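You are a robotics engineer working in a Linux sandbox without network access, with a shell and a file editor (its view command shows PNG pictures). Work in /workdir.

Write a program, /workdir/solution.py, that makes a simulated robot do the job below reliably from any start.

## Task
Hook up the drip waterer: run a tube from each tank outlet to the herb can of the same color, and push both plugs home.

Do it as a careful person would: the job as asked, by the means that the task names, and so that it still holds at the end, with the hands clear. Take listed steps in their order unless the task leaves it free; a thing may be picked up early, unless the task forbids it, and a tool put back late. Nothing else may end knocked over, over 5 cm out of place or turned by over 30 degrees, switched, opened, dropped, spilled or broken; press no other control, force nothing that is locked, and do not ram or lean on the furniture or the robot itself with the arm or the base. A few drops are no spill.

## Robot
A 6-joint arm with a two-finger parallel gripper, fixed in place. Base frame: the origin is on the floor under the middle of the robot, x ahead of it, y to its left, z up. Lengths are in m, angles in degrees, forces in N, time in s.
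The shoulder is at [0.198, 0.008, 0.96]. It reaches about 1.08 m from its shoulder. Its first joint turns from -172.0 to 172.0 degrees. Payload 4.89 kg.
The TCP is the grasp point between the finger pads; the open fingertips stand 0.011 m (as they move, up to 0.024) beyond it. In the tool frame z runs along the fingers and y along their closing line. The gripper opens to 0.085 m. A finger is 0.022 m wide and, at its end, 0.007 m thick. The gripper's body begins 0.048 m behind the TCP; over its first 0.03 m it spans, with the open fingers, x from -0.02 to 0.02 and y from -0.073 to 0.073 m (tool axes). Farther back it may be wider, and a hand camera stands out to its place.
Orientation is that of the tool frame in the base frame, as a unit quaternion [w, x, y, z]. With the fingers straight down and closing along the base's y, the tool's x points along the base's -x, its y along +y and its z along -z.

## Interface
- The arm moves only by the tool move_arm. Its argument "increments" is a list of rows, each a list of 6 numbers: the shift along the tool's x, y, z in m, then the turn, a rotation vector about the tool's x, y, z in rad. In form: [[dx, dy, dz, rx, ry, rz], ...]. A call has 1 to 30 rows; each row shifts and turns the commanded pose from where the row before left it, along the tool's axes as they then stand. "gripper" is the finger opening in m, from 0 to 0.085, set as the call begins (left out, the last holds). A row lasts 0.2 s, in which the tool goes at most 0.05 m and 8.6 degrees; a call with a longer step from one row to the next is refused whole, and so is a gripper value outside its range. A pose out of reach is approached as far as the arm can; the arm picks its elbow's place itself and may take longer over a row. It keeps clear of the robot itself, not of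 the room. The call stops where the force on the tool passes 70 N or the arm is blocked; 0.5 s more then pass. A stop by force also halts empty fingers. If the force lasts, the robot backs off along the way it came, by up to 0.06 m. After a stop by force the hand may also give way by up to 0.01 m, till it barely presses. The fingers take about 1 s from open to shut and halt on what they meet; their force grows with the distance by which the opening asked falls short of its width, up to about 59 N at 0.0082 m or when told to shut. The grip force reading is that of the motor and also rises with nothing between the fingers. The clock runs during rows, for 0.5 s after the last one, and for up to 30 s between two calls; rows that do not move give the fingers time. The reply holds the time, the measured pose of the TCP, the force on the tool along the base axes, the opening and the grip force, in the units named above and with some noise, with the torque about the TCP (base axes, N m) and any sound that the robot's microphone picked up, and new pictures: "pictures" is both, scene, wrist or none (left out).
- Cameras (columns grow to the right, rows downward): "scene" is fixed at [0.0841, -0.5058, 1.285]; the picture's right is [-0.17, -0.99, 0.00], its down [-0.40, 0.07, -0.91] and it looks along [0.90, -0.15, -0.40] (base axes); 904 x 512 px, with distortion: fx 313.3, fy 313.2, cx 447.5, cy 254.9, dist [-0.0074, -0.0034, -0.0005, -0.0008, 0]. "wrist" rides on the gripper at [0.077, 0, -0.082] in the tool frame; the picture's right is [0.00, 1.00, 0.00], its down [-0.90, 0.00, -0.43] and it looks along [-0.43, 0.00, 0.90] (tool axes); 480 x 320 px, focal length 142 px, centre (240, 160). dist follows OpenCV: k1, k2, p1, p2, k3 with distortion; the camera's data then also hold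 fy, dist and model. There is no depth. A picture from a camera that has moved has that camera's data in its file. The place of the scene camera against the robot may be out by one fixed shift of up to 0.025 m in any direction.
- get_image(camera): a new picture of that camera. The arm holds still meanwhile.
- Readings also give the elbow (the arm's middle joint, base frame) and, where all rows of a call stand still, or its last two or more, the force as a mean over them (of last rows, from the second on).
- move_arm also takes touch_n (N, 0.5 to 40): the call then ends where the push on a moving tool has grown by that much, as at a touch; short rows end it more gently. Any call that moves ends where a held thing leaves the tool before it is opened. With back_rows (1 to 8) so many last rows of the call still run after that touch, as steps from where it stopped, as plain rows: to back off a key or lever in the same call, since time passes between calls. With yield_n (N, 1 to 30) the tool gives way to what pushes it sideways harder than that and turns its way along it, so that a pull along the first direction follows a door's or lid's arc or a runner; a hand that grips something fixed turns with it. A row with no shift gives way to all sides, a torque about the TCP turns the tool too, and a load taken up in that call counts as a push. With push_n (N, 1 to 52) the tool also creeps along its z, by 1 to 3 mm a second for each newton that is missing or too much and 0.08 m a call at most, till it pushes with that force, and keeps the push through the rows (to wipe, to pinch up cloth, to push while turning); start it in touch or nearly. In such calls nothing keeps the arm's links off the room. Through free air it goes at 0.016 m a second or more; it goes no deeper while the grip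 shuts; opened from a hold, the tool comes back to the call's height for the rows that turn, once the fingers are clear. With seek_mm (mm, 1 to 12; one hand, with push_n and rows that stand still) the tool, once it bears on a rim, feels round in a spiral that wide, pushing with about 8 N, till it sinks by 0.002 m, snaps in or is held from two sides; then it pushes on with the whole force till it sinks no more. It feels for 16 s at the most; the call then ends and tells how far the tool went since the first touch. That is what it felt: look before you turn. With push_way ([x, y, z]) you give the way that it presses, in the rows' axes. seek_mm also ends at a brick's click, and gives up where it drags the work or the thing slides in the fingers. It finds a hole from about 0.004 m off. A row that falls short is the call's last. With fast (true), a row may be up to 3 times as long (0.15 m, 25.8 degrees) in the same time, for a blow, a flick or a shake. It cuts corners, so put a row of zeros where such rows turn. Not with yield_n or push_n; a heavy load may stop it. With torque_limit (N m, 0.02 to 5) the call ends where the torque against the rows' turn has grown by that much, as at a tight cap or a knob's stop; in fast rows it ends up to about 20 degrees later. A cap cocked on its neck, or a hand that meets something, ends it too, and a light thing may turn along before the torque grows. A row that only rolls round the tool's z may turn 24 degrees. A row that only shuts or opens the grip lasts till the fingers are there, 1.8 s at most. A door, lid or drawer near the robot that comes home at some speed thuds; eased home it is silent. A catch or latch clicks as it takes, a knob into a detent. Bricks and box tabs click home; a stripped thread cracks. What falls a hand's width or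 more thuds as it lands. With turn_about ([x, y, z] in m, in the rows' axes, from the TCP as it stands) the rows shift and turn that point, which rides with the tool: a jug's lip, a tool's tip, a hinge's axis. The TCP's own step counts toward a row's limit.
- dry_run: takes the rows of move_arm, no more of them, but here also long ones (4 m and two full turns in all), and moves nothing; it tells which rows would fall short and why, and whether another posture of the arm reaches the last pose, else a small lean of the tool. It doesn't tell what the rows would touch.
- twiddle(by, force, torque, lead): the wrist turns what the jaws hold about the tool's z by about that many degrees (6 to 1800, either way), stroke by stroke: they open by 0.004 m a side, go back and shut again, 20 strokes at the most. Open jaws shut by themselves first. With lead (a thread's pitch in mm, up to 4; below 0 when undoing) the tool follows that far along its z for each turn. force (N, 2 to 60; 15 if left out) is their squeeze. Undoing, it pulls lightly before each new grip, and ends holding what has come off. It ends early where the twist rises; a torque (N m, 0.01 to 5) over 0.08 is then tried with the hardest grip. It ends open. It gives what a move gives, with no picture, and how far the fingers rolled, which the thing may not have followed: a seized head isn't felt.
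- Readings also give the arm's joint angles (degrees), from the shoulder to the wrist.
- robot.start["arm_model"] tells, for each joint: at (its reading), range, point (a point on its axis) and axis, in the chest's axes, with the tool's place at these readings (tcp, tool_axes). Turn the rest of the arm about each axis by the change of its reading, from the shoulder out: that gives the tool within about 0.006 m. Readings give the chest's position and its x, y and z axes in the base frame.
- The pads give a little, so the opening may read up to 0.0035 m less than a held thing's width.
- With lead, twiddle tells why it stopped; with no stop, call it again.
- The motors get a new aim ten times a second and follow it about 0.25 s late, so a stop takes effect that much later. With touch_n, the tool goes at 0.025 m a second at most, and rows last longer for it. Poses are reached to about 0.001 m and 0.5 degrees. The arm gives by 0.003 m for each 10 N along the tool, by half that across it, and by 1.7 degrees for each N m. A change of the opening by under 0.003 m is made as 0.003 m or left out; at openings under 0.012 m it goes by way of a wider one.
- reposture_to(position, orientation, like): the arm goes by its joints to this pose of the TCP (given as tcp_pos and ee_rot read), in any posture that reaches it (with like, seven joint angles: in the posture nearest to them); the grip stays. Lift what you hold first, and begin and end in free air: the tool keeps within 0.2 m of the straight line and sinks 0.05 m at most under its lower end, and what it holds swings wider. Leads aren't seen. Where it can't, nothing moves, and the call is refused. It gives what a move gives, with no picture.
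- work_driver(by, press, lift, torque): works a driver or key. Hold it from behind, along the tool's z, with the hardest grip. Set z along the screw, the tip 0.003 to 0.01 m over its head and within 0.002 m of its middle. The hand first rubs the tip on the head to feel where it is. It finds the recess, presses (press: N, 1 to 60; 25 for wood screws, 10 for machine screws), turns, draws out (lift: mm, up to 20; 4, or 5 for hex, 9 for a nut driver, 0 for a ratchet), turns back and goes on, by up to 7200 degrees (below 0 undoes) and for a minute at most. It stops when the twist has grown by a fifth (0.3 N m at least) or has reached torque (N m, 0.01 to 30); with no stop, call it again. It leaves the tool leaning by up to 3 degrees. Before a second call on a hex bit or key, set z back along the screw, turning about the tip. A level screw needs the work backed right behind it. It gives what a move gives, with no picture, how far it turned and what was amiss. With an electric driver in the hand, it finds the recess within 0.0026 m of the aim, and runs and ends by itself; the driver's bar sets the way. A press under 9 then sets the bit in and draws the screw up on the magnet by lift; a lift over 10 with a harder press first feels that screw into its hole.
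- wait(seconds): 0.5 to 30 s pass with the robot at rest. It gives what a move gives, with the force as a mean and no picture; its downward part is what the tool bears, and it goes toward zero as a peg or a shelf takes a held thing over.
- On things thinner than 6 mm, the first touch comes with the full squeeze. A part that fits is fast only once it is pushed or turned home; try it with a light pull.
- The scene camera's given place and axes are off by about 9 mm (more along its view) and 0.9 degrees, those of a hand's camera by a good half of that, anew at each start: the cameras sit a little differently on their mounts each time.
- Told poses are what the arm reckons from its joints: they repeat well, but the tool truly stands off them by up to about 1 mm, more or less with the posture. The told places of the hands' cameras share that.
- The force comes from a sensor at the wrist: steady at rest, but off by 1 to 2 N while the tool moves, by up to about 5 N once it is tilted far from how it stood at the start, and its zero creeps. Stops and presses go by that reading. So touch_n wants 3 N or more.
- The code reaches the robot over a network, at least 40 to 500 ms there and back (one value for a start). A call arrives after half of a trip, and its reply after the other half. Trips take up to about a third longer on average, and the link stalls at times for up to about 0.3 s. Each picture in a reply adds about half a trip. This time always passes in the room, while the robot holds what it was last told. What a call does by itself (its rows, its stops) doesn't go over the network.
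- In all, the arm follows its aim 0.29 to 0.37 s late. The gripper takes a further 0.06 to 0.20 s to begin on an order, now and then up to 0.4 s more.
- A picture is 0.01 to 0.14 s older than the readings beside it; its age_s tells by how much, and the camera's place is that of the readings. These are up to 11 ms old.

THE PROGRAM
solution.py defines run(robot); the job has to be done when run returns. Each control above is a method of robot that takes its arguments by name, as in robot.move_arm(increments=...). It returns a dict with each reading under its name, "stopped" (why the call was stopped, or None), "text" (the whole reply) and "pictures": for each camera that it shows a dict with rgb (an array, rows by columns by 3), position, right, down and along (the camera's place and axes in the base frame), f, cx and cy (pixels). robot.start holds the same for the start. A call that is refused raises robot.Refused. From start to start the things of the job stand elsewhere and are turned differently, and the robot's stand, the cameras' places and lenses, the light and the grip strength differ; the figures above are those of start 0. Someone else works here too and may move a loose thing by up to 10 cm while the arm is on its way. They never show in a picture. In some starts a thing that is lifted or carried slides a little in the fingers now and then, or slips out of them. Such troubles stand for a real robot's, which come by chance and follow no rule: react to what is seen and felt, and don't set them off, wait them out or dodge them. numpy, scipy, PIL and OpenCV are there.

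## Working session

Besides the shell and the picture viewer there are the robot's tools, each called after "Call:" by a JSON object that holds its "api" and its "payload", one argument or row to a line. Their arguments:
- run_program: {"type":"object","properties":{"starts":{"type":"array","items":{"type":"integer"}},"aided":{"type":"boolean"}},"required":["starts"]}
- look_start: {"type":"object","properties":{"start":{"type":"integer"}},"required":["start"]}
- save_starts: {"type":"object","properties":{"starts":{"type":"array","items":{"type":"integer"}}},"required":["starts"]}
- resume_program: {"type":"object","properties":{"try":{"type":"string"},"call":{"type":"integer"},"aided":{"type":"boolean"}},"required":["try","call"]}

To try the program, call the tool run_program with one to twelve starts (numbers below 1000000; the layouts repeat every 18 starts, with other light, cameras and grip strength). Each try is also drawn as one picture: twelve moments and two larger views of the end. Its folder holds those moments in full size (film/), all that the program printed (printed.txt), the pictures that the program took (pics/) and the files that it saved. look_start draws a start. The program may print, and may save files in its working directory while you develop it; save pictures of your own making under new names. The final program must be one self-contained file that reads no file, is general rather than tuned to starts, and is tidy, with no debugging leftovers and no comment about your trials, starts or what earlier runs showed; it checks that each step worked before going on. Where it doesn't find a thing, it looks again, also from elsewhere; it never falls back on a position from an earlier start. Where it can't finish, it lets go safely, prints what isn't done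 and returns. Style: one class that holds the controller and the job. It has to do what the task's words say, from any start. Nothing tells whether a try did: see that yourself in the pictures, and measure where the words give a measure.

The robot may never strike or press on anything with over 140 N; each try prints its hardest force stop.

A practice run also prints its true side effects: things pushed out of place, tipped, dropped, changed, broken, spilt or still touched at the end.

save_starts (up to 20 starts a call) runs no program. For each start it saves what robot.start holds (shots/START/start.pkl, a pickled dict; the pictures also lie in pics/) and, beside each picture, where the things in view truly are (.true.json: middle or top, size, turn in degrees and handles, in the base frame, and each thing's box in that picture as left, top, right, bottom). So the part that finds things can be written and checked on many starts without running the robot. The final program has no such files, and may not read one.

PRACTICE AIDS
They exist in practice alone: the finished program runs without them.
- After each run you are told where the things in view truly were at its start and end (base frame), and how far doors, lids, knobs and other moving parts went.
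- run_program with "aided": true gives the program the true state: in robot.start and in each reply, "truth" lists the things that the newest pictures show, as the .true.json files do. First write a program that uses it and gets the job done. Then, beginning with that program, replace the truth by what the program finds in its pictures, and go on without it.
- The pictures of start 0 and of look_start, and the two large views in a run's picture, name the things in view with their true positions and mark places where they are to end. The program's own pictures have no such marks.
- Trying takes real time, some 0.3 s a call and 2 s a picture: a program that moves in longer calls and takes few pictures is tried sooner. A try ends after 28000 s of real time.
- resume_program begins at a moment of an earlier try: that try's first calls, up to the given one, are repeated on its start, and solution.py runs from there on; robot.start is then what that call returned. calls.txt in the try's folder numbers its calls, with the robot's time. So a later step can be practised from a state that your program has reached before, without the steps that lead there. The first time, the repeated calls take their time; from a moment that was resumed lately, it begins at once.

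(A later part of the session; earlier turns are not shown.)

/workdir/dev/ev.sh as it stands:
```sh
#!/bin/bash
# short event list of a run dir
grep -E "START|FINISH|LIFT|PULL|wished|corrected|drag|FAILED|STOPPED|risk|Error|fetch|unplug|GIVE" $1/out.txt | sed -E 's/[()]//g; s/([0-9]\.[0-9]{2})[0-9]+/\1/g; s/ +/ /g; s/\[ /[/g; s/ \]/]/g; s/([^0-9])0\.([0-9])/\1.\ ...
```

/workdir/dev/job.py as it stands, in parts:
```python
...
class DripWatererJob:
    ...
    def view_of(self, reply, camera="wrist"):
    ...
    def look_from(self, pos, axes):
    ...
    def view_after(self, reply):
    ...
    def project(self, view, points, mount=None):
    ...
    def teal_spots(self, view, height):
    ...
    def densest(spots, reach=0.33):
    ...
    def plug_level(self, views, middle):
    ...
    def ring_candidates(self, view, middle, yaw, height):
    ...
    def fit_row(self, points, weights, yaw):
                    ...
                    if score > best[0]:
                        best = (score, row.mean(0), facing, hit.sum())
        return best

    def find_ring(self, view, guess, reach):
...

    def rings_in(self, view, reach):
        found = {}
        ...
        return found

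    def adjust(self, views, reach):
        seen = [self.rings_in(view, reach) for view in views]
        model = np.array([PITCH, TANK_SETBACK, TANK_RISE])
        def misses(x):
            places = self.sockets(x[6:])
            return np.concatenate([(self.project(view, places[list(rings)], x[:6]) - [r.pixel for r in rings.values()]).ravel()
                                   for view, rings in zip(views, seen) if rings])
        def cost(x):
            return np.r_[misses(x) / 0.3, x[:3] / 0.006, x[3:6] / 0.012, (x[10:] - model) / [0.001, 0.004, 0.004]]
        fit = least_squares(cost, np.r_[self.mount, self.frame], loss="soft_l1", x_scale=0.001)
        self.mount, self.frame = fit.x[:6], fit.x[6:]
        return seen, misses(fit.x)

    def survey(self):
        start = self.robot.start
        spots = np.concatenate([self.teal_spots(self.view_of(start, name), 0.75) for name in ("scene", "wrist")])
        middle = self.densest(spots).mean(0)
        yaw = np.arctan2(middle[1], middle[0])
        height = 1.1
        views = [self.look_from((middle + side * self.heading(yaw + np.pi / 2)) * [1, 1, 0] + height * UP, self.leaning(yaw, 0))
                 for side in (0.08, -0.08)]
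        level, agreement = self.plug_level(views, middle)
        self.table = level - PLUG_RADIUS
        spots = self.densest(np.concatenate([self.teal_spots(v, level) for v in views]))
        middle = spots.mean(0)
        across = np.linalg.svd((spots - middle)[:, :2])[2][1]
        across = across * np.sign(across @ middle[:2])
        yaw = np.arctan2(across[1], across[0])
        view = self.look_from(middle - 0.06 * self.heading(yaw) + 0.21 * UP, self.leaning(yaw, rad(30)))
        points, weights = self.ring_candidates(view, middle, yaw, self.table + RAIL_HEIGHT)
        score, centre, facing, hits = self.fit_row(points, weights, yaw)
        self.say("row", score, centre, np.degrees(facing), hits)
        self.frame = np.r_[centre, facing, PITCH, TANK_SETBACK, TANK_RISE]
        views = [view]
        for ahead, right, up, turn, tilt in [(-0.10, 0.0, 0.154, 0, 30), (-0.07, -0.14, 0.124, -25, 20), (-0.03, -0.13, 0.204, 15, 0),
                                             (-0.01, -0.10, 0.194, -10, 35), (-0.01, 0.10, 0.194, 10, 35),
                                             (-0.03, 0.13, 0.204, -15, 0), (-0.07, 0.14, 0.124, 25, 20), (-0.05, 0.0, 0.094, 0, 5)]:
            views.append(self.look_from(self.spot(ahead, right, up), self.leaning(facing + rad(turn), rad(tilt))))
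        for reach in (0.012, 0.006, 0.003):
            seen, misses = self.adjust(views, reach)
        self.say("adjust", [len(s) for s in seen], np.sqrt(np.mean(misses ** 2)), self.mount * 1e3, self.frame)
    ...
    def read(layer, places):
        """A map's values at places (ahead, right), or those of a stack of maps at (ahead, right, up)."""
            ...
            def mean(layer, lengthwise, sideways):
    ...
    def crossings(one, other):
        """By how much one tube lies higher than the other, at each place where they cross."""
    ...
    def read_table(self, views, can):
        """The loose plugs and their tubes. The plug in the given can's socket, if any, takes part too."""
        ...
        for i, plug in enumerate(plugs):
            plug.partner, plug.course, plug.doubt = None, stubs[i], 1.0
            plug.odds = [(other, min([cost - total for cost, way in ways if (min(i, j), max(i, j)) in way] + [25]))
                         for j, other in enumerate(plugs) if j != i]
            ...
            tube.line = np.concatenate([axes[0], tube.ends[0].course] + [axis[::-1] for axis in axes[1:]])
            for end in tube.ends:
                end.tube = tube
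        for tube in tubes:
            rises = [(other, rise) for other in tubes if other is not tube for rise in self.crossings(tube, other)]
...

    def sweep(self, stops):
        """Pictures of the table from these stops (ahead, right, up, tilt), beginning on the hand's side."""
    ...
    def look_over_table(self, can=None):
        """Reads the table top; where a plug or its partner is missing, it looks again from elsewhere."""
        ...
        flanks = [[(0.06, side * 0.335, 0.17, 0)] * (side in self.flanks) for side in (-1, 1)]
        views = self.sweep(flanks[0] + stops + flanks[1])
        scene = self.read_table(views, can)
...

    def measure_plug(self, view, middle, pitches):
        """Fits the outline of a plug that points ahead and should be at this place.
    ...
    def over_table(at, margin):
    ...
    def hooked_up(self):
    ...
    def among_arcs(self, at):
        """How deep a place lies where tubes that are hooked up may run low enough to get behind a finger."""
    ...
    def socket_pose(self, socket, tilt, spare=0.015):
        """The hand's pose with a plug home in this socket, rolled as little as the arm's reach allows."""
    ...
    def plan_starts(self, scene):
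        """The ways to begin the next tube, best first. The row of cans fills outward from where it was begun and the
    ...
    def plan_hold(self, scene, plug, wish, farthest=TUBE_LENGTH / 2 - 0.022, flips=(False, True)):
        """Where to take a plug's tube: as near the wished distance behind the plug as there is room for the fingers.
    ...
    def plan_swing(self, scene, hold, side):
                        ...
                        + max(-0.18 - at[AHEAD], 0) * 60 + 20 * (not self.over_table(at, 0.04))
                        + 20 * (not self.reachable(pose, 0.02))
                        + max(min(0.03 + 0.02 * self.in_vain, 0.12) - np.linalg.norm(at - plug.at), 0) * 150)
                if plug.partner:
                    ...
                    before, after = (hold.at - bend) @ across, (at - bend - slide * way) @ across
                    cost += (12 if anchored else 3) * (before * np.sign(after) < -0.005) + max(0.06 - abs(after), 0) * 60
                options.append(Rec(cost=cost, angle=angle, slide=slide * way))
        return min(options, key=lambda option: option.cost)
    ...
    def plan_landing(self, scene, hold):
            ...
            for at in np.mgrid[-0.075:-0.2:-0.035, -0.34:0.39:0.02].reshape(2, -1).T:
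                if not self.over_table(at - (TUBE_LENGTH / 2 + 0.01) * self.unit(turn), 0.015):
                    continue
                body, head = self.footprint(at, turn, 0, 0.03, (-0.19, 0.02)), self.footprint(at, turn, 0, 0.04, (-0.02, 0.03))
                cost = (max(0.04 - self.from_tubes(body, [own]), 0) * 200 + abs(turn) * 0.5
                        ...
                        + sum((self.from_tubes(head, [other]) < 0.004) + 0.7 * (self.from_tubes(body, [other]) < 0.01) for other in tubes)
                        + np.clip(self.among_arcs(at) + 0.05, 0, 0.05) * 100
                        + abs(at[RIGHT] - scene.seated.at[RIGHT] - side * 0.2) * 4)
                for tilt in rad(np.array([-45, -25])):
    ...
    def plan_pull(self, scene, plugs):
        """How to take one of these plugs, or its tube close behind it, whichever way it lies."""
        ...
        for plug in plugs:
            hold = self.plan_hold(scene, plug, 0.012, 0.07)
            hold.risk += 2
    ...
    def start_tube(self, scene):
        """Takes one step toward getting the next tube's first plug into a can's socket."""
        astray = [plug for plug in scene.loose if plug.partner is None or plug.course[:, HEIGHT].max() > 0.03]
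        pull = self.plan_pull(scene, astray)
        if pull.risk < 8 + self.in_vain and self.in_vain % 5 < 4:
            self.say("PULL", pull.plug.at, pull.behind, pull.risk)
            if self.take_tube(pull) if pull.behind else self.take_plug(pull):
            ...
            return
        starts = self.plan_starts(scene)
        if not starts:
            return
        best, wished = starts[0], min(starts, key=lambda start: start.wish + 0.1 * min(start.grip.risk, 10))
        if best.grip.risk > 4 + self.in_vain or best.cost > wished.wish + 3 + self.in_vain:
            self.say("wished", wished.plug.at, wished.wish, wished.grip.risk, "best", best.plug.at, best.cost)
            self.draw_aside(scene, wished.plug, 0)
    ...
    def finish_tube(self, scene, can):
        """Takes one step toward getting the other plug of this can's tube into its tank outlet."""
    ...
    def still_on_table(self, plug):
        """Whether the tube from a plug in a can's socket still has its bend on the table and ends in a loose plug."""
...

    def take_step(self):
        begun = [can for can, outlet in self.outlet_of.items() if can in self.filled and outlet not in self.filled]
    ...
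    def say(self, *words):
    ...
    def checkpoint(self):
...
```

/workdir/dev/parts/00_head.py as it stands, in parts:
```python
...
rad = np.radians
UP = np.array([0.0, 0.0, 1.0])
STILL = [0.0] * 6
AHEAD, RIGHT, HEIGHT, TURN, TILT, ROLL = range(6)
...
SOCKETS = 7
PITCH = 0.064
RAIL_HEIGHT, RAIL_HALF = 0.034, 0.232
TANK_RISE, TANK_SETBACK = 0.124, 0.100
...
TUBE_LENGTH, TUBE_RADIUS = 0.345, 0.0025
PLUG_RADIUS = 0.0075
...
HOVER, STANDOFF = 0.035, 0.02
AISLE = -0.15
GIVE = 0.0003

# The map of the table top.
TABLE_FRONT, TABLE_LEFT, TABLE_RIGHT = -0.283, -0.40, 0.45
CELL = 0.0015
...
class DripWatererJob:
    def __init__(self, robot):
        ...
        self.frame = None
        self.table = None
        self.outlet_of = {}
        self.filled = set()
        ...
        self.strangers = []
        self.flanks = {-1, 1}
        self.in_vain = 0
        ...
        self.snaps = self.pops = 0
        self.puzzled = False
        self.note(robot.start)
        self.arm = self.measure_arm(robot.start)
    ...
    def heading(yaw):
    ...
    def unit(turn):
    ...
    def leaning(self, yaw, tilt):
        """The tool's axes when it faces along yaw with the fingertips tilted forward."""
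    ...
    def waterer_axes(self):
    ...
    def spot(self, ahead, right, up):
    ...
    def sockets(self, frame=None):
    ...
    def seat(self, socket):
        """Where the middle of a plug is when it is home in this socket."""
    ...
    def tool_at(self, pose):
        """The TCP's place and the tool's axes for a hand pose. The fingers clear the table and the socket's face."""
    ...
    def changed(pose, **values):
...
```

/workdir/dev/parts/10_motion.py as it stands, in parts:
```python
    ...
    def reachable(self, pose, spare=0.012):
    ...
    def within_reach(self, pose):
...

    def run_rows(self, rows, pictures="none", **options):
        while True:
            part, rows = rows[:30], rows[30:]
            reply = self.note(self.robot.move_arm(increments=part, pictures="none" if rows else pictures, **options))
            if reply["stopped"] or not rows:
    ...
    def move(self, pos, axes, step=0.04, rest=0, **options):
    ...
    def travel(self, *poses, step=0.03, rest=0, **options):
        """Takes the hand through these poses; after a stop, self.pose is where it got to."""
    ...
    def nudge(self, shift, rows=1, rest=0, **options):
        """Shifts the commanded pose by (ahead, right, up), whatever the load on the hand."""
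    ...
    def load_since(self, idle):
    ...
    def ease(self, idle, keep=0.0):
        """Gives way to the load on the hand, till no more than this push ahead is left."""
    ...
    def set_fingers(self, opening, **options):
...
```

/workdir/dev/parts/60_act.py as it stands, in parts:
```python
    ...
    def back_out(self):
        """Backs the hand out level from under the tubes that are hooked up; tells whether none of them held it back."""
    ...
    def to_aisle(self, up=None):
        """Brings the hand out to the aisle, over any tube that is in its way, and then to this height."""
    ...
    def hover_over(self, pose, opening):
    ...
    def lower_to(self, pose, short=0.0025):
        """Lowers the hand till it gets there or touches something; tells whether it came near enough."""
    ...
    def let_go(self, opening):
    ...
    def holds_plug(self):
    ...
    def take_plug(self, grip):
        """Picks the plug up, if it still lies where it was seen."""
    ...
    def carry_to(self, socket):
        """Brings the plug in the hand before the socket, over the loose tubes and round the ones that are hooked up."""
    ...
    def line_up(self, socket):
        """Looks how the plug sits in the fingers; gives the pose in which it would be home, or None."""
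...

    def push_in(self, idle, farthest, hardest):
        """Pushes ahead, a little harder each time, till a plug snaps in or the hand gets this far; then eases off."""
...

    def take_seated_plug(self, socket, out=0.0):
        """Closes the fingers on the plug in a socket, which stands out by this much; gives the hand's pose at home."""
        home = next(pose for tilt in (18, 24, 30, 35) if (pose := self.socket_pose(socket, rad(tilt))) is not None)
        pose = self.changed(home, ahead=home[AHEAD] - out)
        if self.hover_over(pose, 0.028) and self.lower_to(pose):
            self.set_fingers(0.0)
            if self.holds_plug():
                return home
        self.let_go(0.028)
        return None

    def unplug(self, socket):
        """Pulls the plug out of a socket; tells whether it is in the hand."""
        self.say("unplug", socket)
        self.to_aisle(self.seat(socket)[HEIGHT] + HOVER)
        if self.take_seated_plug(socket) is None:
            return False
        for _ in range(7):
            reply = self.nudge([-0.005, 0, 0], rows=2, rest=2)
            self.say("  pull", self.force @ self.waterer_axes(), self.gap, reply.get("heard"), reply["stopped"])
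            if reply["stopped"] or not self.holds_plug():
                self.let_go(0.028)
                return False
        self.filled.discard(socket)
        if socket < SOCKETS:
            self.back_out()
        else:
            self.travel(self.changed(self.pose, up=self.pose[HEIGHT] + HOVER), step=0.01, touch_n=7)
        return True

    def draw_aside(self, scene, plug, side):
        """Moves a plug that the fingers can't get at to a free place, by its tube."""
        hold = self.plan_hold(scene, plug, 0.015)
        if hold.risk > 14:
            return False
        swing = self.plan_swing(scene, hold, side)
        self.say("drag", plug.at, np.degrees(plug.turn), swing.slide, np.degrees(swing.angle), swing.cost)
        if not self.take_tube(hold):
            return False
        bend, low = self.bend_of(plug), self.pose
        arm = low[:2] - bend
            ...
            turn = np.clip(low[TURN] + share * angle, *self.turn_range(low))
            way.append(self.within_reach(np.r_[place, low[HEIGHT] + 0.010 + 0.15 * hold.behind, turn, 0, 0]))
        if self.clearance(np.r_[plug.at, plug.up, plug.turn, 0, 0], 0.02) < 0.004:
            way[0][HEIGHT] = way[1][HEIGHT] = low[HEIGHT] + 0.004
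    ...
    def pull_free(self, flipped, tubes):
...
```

View /workdir/tmp/v.png

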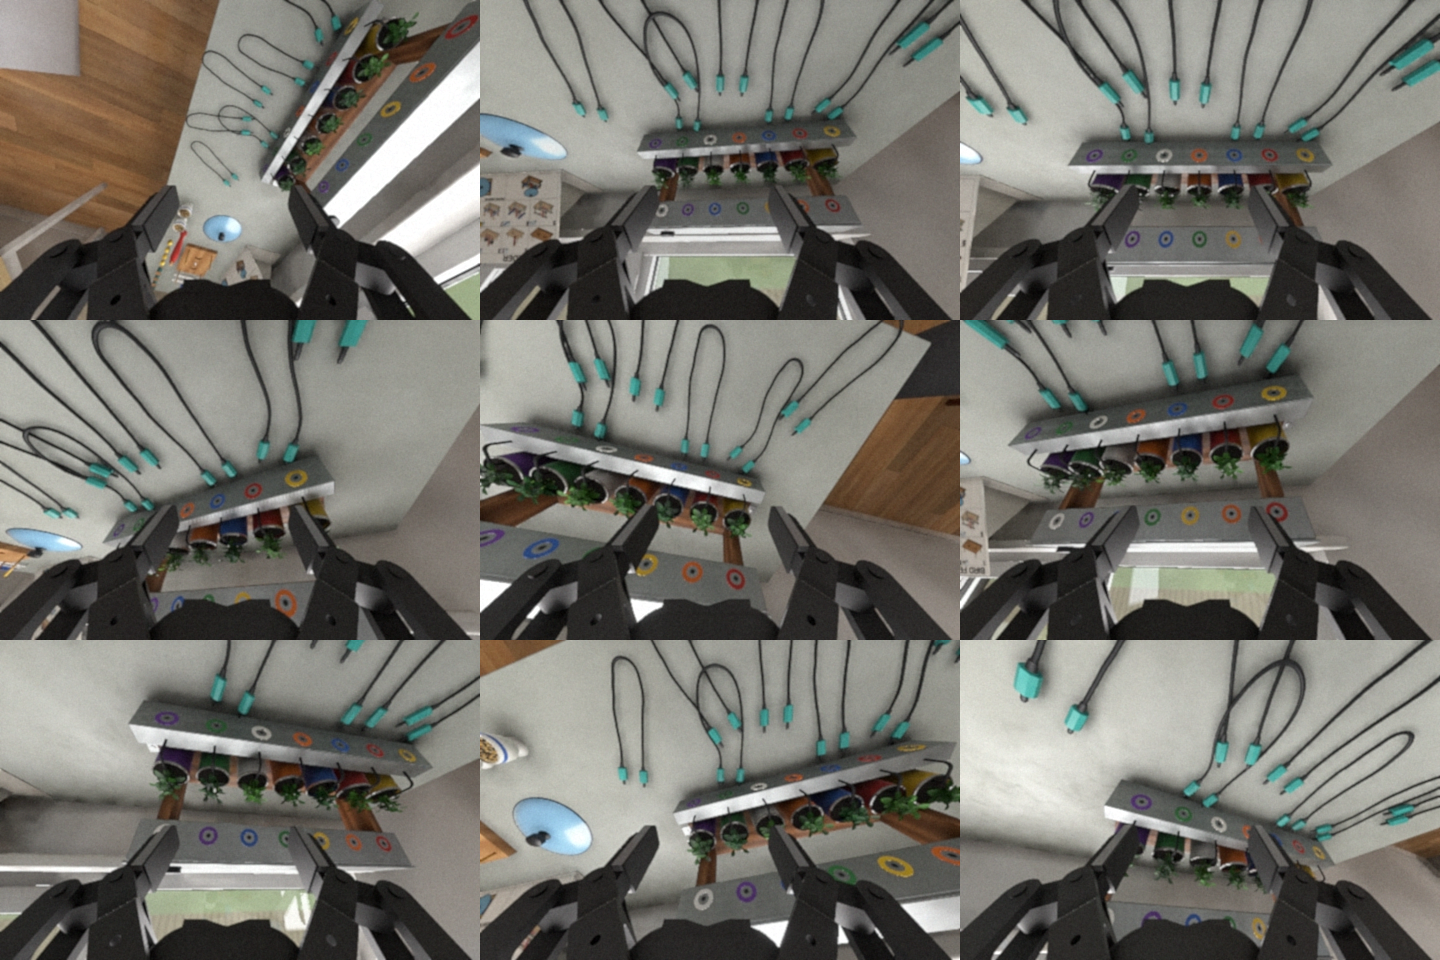

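```bash
cd /workdir && cat > dev/ed.py <<'E'
P='/workdir/dev/parts/'
def sub(path, old, new, count=1):
    s=open(P+path).read(); assert s.count(old)>=1, (path, old[:60]); open(P+path,'w').write(s.replace(old,new,count))
def between(path, start, end, new):
    s=open(P+path).read(); i=s.index(start); j=s.index(end,i) if end else len(s); open(P+path,'w').write(s[:i]+new+s[j:])
E
python3 - <<'E'
import sys; sys.path.insert(0,'dev')
from ed import *
# ---- survey
sub('00_head.py','''# The map of the table top.
''','''# The table and the map of its top. Its true height is measured; the usual one only aims the first look.
USUAL_HEIGHT = 0.75
''')
between('30_survey.py','    def rings_in(self','    def adjust(self','''    def rings_in(self, view, reach, least=0.55):
        found = {}
        size = np.array(view.rgb.shape[1::-1])
        for index, guess in enumerate(self.sockets()):
            pixel = self.project(view, guess)
            if np.all(pixel > 12) and np.all(pixel < size - 12):
                ring = self.find_ring(view, guess, reach)
                if ring and ring.score > least:
                    found[index] = ring
        return found

''')
between('30_survey.py','    def adjust(self',None,'''    def adjust(self, views, reach):
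        """Fits the hand camera's mount and the waterer's place to the rings in these views; gives the misfit in pixels."""
        seen = [self.rings_in(view, reach) for view in views]
        if sum(map(len, seen)) < 2 * SOCKETS:
            return np.inf
        model = np.array([PITCH, TANK_SETBACK, TANK_RISE])

        def misses(x):
            places = self.sockets(x[6:])
            return np.concatenate([(self.project(view, places[list(rings)], x[:6]) - [r.pixel for r in rings.values()]).ravel()
                                   for view, rings in zip(views, seen) if rings])

        def cost(x):
            return np.r_[misses(x) / 0.3, x[:3] / 0.006, x[3:6] / 0.012, (x[10:] - model) / [0.001, 0.004, 0.004]]

        fit = least_squares(cost, np.r_[self.mount, self.frame], loss="soft_l1", x_scale=0.001)
        self.mount, self.frame = fit.x[:6], fit.x[6:]
        self.say("adjust", [len(s) for s in seen], np.mean(np.abs(misses(fit.x))), self.mount * 1e3, self.frame)
        return np.mean(np.abs(misses(fit.x)))

    def match_colours(self, views):
        """Pairs each can with the tank outlet whose ring is painted most like its own; tells whether that is clear."""
        seen = [self.rings_in(view, 0.003, 0.4) for view in views]
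        sightings = [sorted((rings[i] for rings in seen if i in rings), key=lambda ring: -ring.score)[:3]
                     for i in range(2 * SOCKETS)]
        if not all(sightings):
            return False
        paint = np.array([np.median([np.log((ring.paint + 10) / (ring.face + 10)) for ring in rings], 0) for rings in sightings])
        cans, outlets = (row - row.mean(0) for row in (paint[:SOCKETS], paint[SOCKETS:]))
        unlike = np.sum((cans[:, None] / cans.std() - outlets[None] / outlets.std()) ** 2, -1)
        best = linear_sum_assignment(unlike)[1]
        self.outlet_of = {can: SOCKETS + int(outlet) for can, outlet in enumerate(best)}
        self.say("colours", self.outlet_of, np.sort(unlike, 1)[:, :2].T)
        paired = unlike[:, best]
        swap = paired + paired.T - paired.diagonal() - paired.diagonal()[:, None]
        return swap[~np.eye(SOCKETS, dtype=bool)].min() > 0.5

    def rough_places(self):
        """Where plugs seem to lie: first by the pictures at the start, then by looking round from where the hand stood."""
        pos = self.pos
        views = [self.view_of(self.robot.start, name) for name in ("scene", "wrist")]
        for turn in rad(np.array([0, -60, 60, 120, -120, 0])):
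            spots = np.concatenate([self.teal_spots(view, USUAL_HEIGHT) for view in views])
            if len(spots) >= 3:
                yield self.densest(spots).mean(0)
            views = [self.look_from(pos, self.leaning(np.arctan2(pos[1], pos[0]) / 2 + turn / 2, rad(40)))]

    def find_heap(self, middle):
        """Measures where the row of loose plugs lies; gives its middle and the heading that faces it, or None."""
        yaw = np.arctan2(middle[1], middle[0])
        views = [self.look_from(middle + side * self.heading(yaw + np.pi / 2) + 0.35 * UP, self.leaning(yaw, 0))
                 for side in (0.08, -0.08)]
        level, agreement = self.plug_level(views, middle)
        spots = np.concatenate([self.teal_spots(view, level) for view in views])
        self.say("heap", level, agreement, len(spots))
        if agreement < 0.3 or len(spots) < 6:
            return None
        spots = self.densest(spots)
        middle = spots.mean(0)
        across = np.linalg.svd((spots - middle)[:, :2])[2][1]
        across = across * np.sign(across @ middle[:2])
        return middle, np.arctan2(across[1], across[0])

    def measure_waterer(self, middle, yaw, back, aside, up):
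        """Looks for the rings behind the loose plugs from this place, then measures them from nearer by."""
        view = self.look_from(middle - back * self.heading(yaw) + aside * self.heading(yaw + np.pi / 2) + up * UP,
                              self.leaning(yaw, rad(30)))
        points, weights = self.ring_candidates(view, middle, yaw, middle[2] - PLUG_RADIUS + RAIL_HEIGHT)
        centre, facing, hits = self.fit_row(points, weights, yaw)
        self.say("row", centre, facing, hits)
        if hits < SOCKETS - 1:
            return False
        self.mount, self.frame = np.zeros(6), np.r_[centre, facing, PITCH, TANK_SETBACK, TANK_RISE]
        views = [view]
        for ahead, right, up, turn, tilt in [(-0.10, 0.0, 0.154, 0, 30), (-0.07, -0.14, 0.124, -25, 20),
                                             (-0.03, -0.13, 0.204, 15, 0), (-0.01, -0.10, 0.194, -10, 35),
                                             (-0.01, 0.10, 0.194, 10, 35), (-0.03, 0.13, 0.204, -15, 0),
                                             (-0.07, 0.14, 0.124, 25, 20), (-0.07, -0.07, 0.085, 0, 8),
                                             (-0.07, 0.07, 0.085, 0, 8)]:
            views.append(self.look_from(self.spot(ahead, right + aside / 3, up), self.leaning(facing + rad(turn), rad(tilt))))
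        self.pose = np.array([AISLE, 0, 0.15, 0, rad(4), 0])
        self.move(*self.tool_at(self.pose))
        return all(self.adjust(views, reach) < most for reach, most in ((0.012, 3), (0.006, 1), (0.003, 0.5))) and self.match_colours(views)

    def survey(self):
        """Finds the waterer and which outlet belongs to which can; tells whether that worked."""
        for place in self.rough_places():
            heap = self.find_heap(place)
            if heap and any(self.measure_waterer(*heap, *station)
                            for station in ((0.06, 0, 0.21), (0.04, 0.06, 0.17), (0.09, -0.06, 0.17))):
                return True
        self.frame = self.pose = None
        return False

''')
sub('30_survey.py','''                        best = (score, row.mean(0), facing, hit.sum())
        return best''','''                        best = (score, row.mean(0), facing, hit.sum())
        return best[1:]''')
sub('00_head.py','''        self.table = None
''','')

# ---- crossed legs
sub('40_table.py','''            plug.partner, plug.course, plug.doubt = None, stubs[i], 1.0
''','''            plug.partner, plug.course, plug.doubt, plug.over_partner = None, stubs[i], 1.0, 0.0
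''')
sub('40_table.py','''            for end in tube.ends:
                end.tube = tube
''','''            for end, way in zip(tube.ends, (1, -1)):
                end.tube = tube
                if end.partner:
                    end.over_partner = sum(self.crossings(Rec(line=tube.line[::way][:42]), Rec(line=tube.line[::-way][:42])))
''')
sub('50_plan.py','''                    cost += (12 if anchored else 3) * (before * np.sign(after) < -0.005) + max(0.06 - abs(after), 0) * 60
''','''                    cost += 12 * (before * np.sign(after) < -0.005) + max(0.06 - abs(after), 0) * 60
''')
sub('50_plan.py','''                        + 20 * (not self.reachable(pose, 0.02))
''','''                        + 20 * (not self.reachable(pose, 0.02)) + 8 * (slide < 0 and not self.over_table(bend + slide * way, -0.02))
''')
sub('50_plan.py','''                if not self.over_table(at - (TUBE_LENGTH / 2 + 0.01) * self.unit(turn), 0.015):
                    continue
''','''                bend = at - (TUBE_LENGTH / 2 + 0.01) * self.unit(turn)
                if not self.over_table(bend, 0.015):
                    continue
''')
sub('50_plan.py','''                        + np.clip(self.among_arcs(at) + 0.05, 0, 0.05) * 100
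''','''                        + np.clip(self.among_arcs(at) + 0.05, 0, 0.05) * 100 + max(TABLE_LEFT + 0.07 - bend[RIGHT], 0) * 15
''')
sub('60_act.py','''        """Moves a plug that the fingers can't get at to a free place, by its tube."""
        hold = self.plan_hold(scene, plug, 0.015)
''','''        """Moves a plug that the fingers can't get at to a free place, by its tube. Of crossed legs, the upper is lifted over."""
        crossed = plug.over_partner != 0 and plug.partner is not scene.seated
        if crossed and (plug.over_partner < 0) != (self.in_vain % 3 == 2):
            plug = plug.partner
        hold = self.plan_hold(scene, plug, 0.075 if crossed else 0.015)
''')
sub('60_act.py','''        self.say("drag", plug.at,''','''        self.say("drag", plug.over_partner or "", plug.at,''')
sub('60_act.py','''            way.append(self.within_reach(np.r_[place, low[HEIGHT] + 0.010 + 0.15 * hold.behind, turn, 0, 0]))
''','''            way.append(self.within_reach(np.r_[place, low[HEIGHT] + 0.010 + (0.8 if crossed else 0.15) * hold.behind, turn, 0, 0]))
''')

# ---- looking again
between('40_table.py','        views = self.sweep(flanks[0]','        self.flanks = {','''        more = [(0.0, -0.36, 0.15, 8), (-0.20, -0.35, 0.13, 0), (-0.15, -0.21, 0.11, 14), (-0.15, -0.07, 0.11, 14),
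                (-0.15, 0.07, 0.11, 14), (-0.15, 0.21, 0.11, 14), (-0.20, 0.35, 0.13, 0), (0.0, 0.36, 0.15, 8)]
        views = []
        for again in range(2 if self.puzzled else 4):
            views = views + self.sweep(more) if again % 2 else self.sweep(flanks[0] + stops + flanks[1])
            scene = self.read_table(views, can)
            self.puzzled = len(scene.loose) < 2 * SOCKETS - len(self.filled) or any(plug.partner is None for plug in scene.loose)
            if not self.puzzled:
                break
''')

# ---- pressing
between('60_act.py','    def push_in(self','    def take_seated_plug(self','''    def push_in(self, socket, idle, hardest):
        """Pushes ahead, a little harder each time, till the plug snaps in or the fingers near the face; then eases off."""
        snaps = self.snaps
        for _ in range(12):
            load = self.load_since(idle)
            depth = self.pose[AHEAD] - self.seat(socket)[AHEAD] + (self.pos - self.tool_at(self.pose)[0]) @ self.heading(self.frame[3])
            self.say("  push", -load[AHEAD], depth * 1e3, load, "snap" if self.snaps > snaps else None, self.gap)
            if self.snaps > snaps or -load[AHEAD] > hardest or depth > 0.0035:
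                break
            if self.nudge([0.004, *np.clip(load[1:] * GIVE, -0.002, 0.002)], rows=2, rest=2)["stopped"]:
                break
        self.ease(idle)

    def press_home(self, socket, home, retry):
        """Feels for the hole with the plug in the hand and pushes it in; tells whether it snapped.

        A plug that sticks halfway is left in the hole for a moment, to be gripped anew and straight."""
        self.travel(self.changed(home, ahead=home[AHEAD] - 0.015), step=0.005, rest=2)
        idle, snaps = self.force, self.snaps
        reply = self.run_rows([STILL] * 10, push_n=10, push_way=(self.axes.T @ self.heading(self.frame[3])).tolist(), seek_mm=6)
        self.ease(idle, keep=8)
        self.say("  seek", str(reply["stopped"])[18:60], (self.pose - home)[:3] * 1e3, reply.get("the tool went since the first touch"))
        if self.snaps == snaps:
            self.push_in(socket, idle, 42)
        in_hole = (retry or "sank" in (reply["stopped"] or "")) and self.pose[AHEAD] > home[AHEAD] - 0.0055
        if self.snaps == snaps and in_hole and self.holds_plug():
            self.set_fingers(0.022)
            self.travel(self.changed(self.socket_pose(socket, home[TILT]), ahead=self.seat(socket)[AHEAD] - 0.006), step=0.004, rest=1)
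            self.set_fingers(0.0)
            self.say("  regrip", self.gap)
            if self.holds_plug():
                self.push_in(socket, idle, 52)
        return self.snaps > snaps

    def plug_in(self, grip):
        """Takes a plug off the table and pushes it home. If that fails it is laid back on the table."""
        if not self.take_plug(grip):
            return False
        if self.carry_to(grip.socket):
            for retry in range(3):
                home = self.line_up(grip.socket)
                if home is None:
                    break
                if self.press_home(grip.socket, home, retry):
                    self.filled.add(grip.socket)
                    self.let_go(0.025)
                    return True
                self.travel(self.changed(self.pose, ahead=home[AHEAD] - STANDOFF), step=0.005)
        self.say("FAILED to plug in", grip.socket, self.gap)
        self.lay_down(grip.pose)
        return False

    def lay_down(self, pose):
        """Takes what is left in the hand away from the waterer and lays it on the table."""
        if self.pose[HEIGHT] > 0.1:
            self.travel(self.changed(self.pose, up=max(self.pose[HEIGHT], 0.195)))
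        if self.gap > 0.002:
            back = self.changed(self.pose, ahead=min(self.pose[AHEAD], -0.06 if self.pose[HEIGHT] < 0.1 else -0.11))
            pose = self.changed(pose, up=PLUG_RADIUS + 0.001, tilt=self.pose[TILT])
            over = self.changed(pose, up=RAIL_HEIGHT + 0.004)
            self.travel(back, self.within_reach(self.changed(over, ahead=min(over[AHEAD], back[AHEAD]))), over)
            self.lower_to(pose)
            self.let_go(0.026)

''')
between('60_act.py','    def take_seated_plug(self','    def draw_aside(self','''    def take_seated_plug(self, socket, out=0.0):
        """Closes the fingers on the plug in a socket, which stands out by this much; tells whether they hold it."""
        home = next((pose for tilt in (18, 24, 30, 35) if (pose := self.socket_pose(socket, rad(tilt))) is not None), None)
        if home is None:
            return False
        self.to_aisle(home[HEIGHT] + HOVER)
        pose = self.changed(home, ahead=home[AHEAD] - out)
        if self.hover_over(pose, 0.028) and self.lower_to(pose):
            self.set_fingers(0.0)
            self.say(" seated gap", self.gap)
            if self.holds_plug():
                return True
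        self.let_go(0.028)
        return False

    def press_again(self, socket, out):
        """Pushes on a plug that may have come loose in its socket; tells whether it snapped in anew."""
        self.say("PRESS again", socket, out)
        snaps = self.snaps
        if self.take_seated_plug(socket, np.clip(out, 0.002, 0.008)):
            self.run_rows([STILL] * 2)
            self.push_in(socket, self.force, 45)
            self.let_go(0.025)
        return self.snaps > snaps

    def unplug(self, socket):
        """Pulls the plug out of a socket; tells whether it is in the hand."""
        self.say("unplug", socket)
        if not self.take_seated_plug(socket):
            return False
        pops = self.pops
        for _ in range(7):
            reply = self.nudge([-0.005, 0, 0], rows=2, rest=2)
            self.say("  pull", self.force @ self.waterer_axes(), self.gap, reply.get("heard"), reply["stopped"])
            if reply["stopped"] or not self.holds_plug():
                self.let_go(0.028)
                return False
        self.filled.discard(socket)
        self.pops, self.last_can = pops, None
        if socket < SOCKETS:
            self.back_out()
        else:
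            self.travel(self.changed(self.pose, up=self.pose[HEIGHT] + HOVER), step=0.01, touch_n=7)
        return True

''')

# ---- job
between('70_job.py','    def take_step(self',None,'''    def look_at_seats(self):
        """By how much each plug that should be home stands out of its socket; infinite where none is seen."""
        self.to_aisle(0.23)
        fits = {socket: [] for socket in self.filled}
        for right in (-0.17, -0.085, 0, 0.085, 0.17)[::1 if self.pose[RIGHT] < 0 else -1]:
            pose = self.within_reach(np.array([0.02, right, 0.23, 0, rad(12), 0]))
            view = self.view_after(self.travel(self.changed(pose, ahead=min(self.pose[AHEAD], pose[AHEAD])), pose, rest=2,
                                               gripper=0.085, pictures="wrist"))
            for socket in fits:
                if abs(self.seat(socket)[RIGHT] - right) < 0.12:
                    fits[socket].append(self.measure_plug(view, self.seat(socket), [0.0]))
        self.to_aisle()
        out = {}
        for socket, seen in fits.items():
            best = max(fit.score for fit in seen)
            out[socket] = np.mean([-fit.offset / fit.way[AHEAD] for fit in seen if fit.score > best - 0.06]) if best > 0.5 else np.inf
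        self.say("SEATS", np.array([out[s] for s in sorted(out)]) * 1e3, np.array([max(f.score for f in fits[s]) for s in sorted(out)]))
        return out

    def check_seats(self):
        """Makes sure that the plugs are home, also the one that was heard to come loose; tells whether nothing was amiss."""
        out = self.look_at_seats()
        unexplained, self.pops, fine = self.pops, 0, not self.pops
        for socket in sorted(out, key=out.get, reverse=True)[:3]:
            if out[socket] == np.inf:
                self.filled.discard(socket)
                self.last_can, unexplained, fine = None, unexplained - 1, False
            elif (unexplained > 0 or out[socket] > 0.0045) and self.press_again(socket, out[socket]):
                unexplained, fine = unexplained - 1, False
        return fine and not self.pops

    def take_step(self):
        """Looks at the table and does the next thing: ends the tube that is begun, mends a wrong one, or begins one."""
        for can, outlet in self.outlet_of.items():
            if can in self.filled and outlet not in self.filled:
                return self.finish_tube(self.look_over_table(can), can)
        stray = [outlet for can, outlet in self.outlet_of.items() if outlet in self.filled and can not in self.filled]
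        scene = self.look_over_table(self.last_can)
        if scene.seated and self.still_on_table(scene.seated):
            stray.append(self.outlet_of[self.last_can])
        if not stray:
            self.start_tube(self.read_table(scene.views, None) if scene.seated and scene.seated.partner else scene)
        elif self.unplug(stray[0]):
            self.pull_free(False, [tube for tube in scene.tubes if len(tube.ends) == 2])

    def hook_up_all(self):
        """Tells whether all tubes are hooked up and their plugs were seen to be home."""
        for _ in range(80):
            self.checkpoint()
            before = set(self.filled)
            if len(self.filled) < 2 * SOCKETS and not self.pops:
                self.take_step()
            elif self.check_seats() and len(self.filled) == 2 * SOCKETS:
                return True
            self.in_vain = self.in_vain + 1 if self.filled == before else 0
            if self.in_vain > 14:
                break
        return False

    def work(self):
        if self.frame is None and not self.survey():
            print("Not done: the waterer was not found, so no tube is hooked up.")
            return
        try:
            done = self.hook_up_all()
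        except self.robot.Refused as refusal:
            print("A move was refused:", refusal)
            done = False
            if self.shut:
                self.lay_down(self.changed(self.pose, ahead=AISLE, roll=0))
        self.to_aisle(0.23)
        left = [can + 1 for can in range(SOCKETS) if can not in self.hooked_up()]
        print("All tubes are hooked up." if done else f"Not done: no tube at cans {left} from the left." if left
              else "Not done: a plug may not be home.")
''')
sub('10_motion.py','''    def run_rows(self, rows, pictures="none", **options):
''','''    def run_rows(self, rows, pictures="none", **options):
        if "gripper" in options:
            self.shut = options["gripper"] == 0
''')
sub('00_head.py','''        self.puzzled = False
''','''        self.puzzled = self.shut = False
''')
# after drags in vain, the tube is lifted clear and laid down anew
sub('70_job.py','''        pull = self.plan_pull(scene, astray)
        if pull.risk < 8 + self.in_vain and self.in_vain % 5 < 4:
''','''        starts = self.plan_starts(scene)
        if starts and not astray and self.in_vain % 5 == 4:
            astray = min(starts, key=lambda start: start.wish).plug.tube.ends
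        pull = self.plan_pull(scene, astray)
        if pull.risk < 8 + self.in_vain and self.in_vain % 5 != 3:
''')
sub('70_job.py','''        starts = self.plan_starts(scene)
        if not starts:
            return
        best''','''        if not starts:
            return
        best''')
sub('50_plan.py','hold = self.plan_hold(scene, plug, 0.012, 0.07)','hold = self.plan_hold(scene, plug, 0.012, 0.10)')
E
sed -i 's/|GIVE"/|GIVE|regrip|PRESS|SEATS"/' dev/ev.sh; dev/build.sh && python3 -m pyflakes dev/job.py 2>&1 | head
```

```text
python3.13: No module named pyflakes
```

Call:
{"api": "save_starts", "payload": {
  "starts": [40,41,42,43,44,45,46,47,48,49,50,51,52,53,54,55,56,57,58,59]
}}

```text
shots/40: start.pkl, pics/000_scene.true.json, pics/000_wrist.true.json
shots/41: start.pkl, pics/000_scene.true.json, pics/000_wrist.true.json
shots/42: start.pkl, pics/000_scene.true.json, pics/000_wrist.true.json
shots/43: start.pkl, pics/000_scene.true.json, pics/000_wrist.true.json
shots/44: start.pkl, pics/000_scene.true.json, pics/000_wrist.true.json
shots/45: start.pkl, pics/000_scene.true.json, pics/000_wrist.true.json
shots/46: start.pkl, pics/000_scene.true.json, pics/000_wrist.true.json
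shots/47: start.pkl, pics/000_scene.true.json, pics/000_wrist.true.json
shots/48: start.pkl, pics/000_scene.true.json, pics/000_wrist.true.json
shots/49: start.pkl, pics/000_scene.true.json, pics/000_wrist.true.json
shots/50: start.pkl, pics/000_scene.true.json, pics/000_wrist.true.json
shots/51: start.pkl, pics/000_scene.true.json, pics/000_wrist.true.json
shots/52: start.pkl, pics/000_scene.true.json, pics/000_wrist.true.json
shots/53: start.pkl, pics/000_scene.true.json, pics/000_wrist.true.json
shots/54: start.pkl, pics/000_scene.true.json, pics/000_wrist.true.json
shots/55: start.pkl, pics/000_scene.true.json, pics/000_wrist.true.json
shots/56: start.pkl, pics/000_scene.true.json, pics/000_wrist.true.json
shots/57: start.pkl, pics/000_scene.true.json, pics/000_wrist.true.json
shots/58: start.pkl, pics/000_scene.true.json, pics/000_wrist.true.json
shots/59: start.pkl, pics/000_scene.true.json, pics/000_wrist.true.json
```

Call:
{"api": "save_starts", "payload": {
  "starts": [60,61,62,63,64,65,66,67,68,69,70,71,72,73,74,75,76,77,78,79]
}}

```text
shots/60: start.pkl, pics/000_scene.true.json, pics/000_wrist.true.json
shots/61: start.pkl, pics/000_scene.true.json, pics/000_wrist.true.json
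shots/62: start.pkl, pics/000_scene.true.json, pics/000_wrist.true.json
shots/63: start.pkl, pics/000_scene.true.json, pics/000_wrist.true.json
shots/64: start.pkl, pics/000_scene.true.json, pics/000_wrist.true.json
shots/65: start.pkl, pics/000_scene.true.json, pics/000_wrist.true.json
shots/66: start.pkl, pics/000_scene.true.json, pics/000_wrist.true.json
shots/67: start.pkl, pics/000_scene.true.json, pics/000_wrist.true.json
shots/68: start.pkl, pics/000_scene.true.json, pics/000_wrist.true.json
shots/69: start.pkl, pics/000_scene.true.json, pics/000_wrist.true.json
shots/70: start.pkl, pics/000_scene.true.json, pics/000_wrist.true.json
shots/71: start.pkl, pics/000_scene.true.json, pics/000_wrist.true.json
shots/72: start.pkl, pics/000_scene.true.json, pics/000_wrist.true.json
shots/73: start.pkl, pics/000_scene.true.json, pics/000_wrist.true.json
shots/74: start.pkl, pics/000_scene.true.json, pics/000_wrist.true.json
shots/75: start.pkl, pics/000_scene.true.json, pics/000_wrist.true.json
shots/76: start.pkl, pics/000_scene.true.json, pics/000_wrist.true.json
shots/77: start.pkl, pics/000_scene.true.json, pics/000_wrist.true.json
shots/78: start.pkl, pics/000_scene.true.json, pics/000_wrist.true.json
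shots/79: start.pkl, pics/000_scene.true.json, pics/000_wrist.true.json
```

```bash
cd /workdir && cat > tmp/rough.py <<'E'
import sys,json; sys.path.insert(0,'dev')
from off import *; from job import *
for s in range(40,80):
    st=pickle.load(open(f'shots/{s}/start.pkl','rb'))
    class F: start=st
    j=DripWatererJob(F)
    T=json.load(open(f'shots/{s}/pics/000_scene.true.json')); T=T if isinstance(T,list) else T.get('things',T)
    P=np.array([t['centre'] for t in T if t['name']=='tube plug'])
    V=[j.view_of(st,n) for n in ('scene','wrist')]
    sp=[j.teal_spots(v,.75) for v in V]; a=np.concatenate(sp)
    d=j.densest(a) if len(a) else a
    print(f"{s}({s%18}):{len(sp[0])}+{len(sp[1])}>{len(d)} err {np.linalg.norm(d.mean(0)[:2]-P.mean(0)[:2]) if len(P) and len(d) else -1:.2f}",end=' | ')
E
python3 tmp/rough.py
```

```text
40(4):13+6>19 err 0.04 | 41(5):14+13>27 err 0.08 | 42(6):16+14>28 err 0.09 | 43(7):10+11>21 err 0.09 | 44(8):14+13>27 err 0.10 | 45(9):13+9>20 err 0.20 | 46(10):13+11>24 err 0.10 | 47(11):14+15>27 err 0.09 | 48(12):13+13>26 err 0.10 | 49(13):14+11>25 err 0.05 | 50(14):21+13>26 err 0.12 | 51(15):16+10>24 err 0.08 | 52(16):12+12>24 err 0.11 | 53(17):17+15>26 err 0.12 | 54(0):13+7>20 err 0.09 | 55(1):16+13>25 err 0.11 | 56(2):14+10>23 err 0.18 | 57(3):14+14>28 err 0.10 | 58(4):14+13>26 err 0.08 | 59(5):14+14>28 err 0.10 | 60(6):19+14>27 err 0.10 | 61(7):13+9>22 err 0.10 | 62(8):19+14>28 err 0.11 | 63(9):16+13>25 err 0.10 | 64(10):17+14>28 err 0.11 | 65(11):16+12>24 err 0.13 | 66(12):12+13>23 err 0.06 | 67(13):11+10>21 err 0.06 | 68(14):23+14>25 err 0.14 | 69(15):15+12>26 err 0.08 | 70(16):13+11>23 err 0.09 | 71(17):13+13>26 err 0.10 | 72(0):14+8>22 err 0.11 | 73(1):13+15>26 err 0.10 | 74(2):15+14>24 err 0.16 | 75(3):14+12>26 err 0.07 | 76(4):11+14>25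 err 0.08 | 77(5):14+9>22 err 0.03 | 78(6):17+10>22 err 0.13 | 79(7):11+14>21 err 0.07 | 
```

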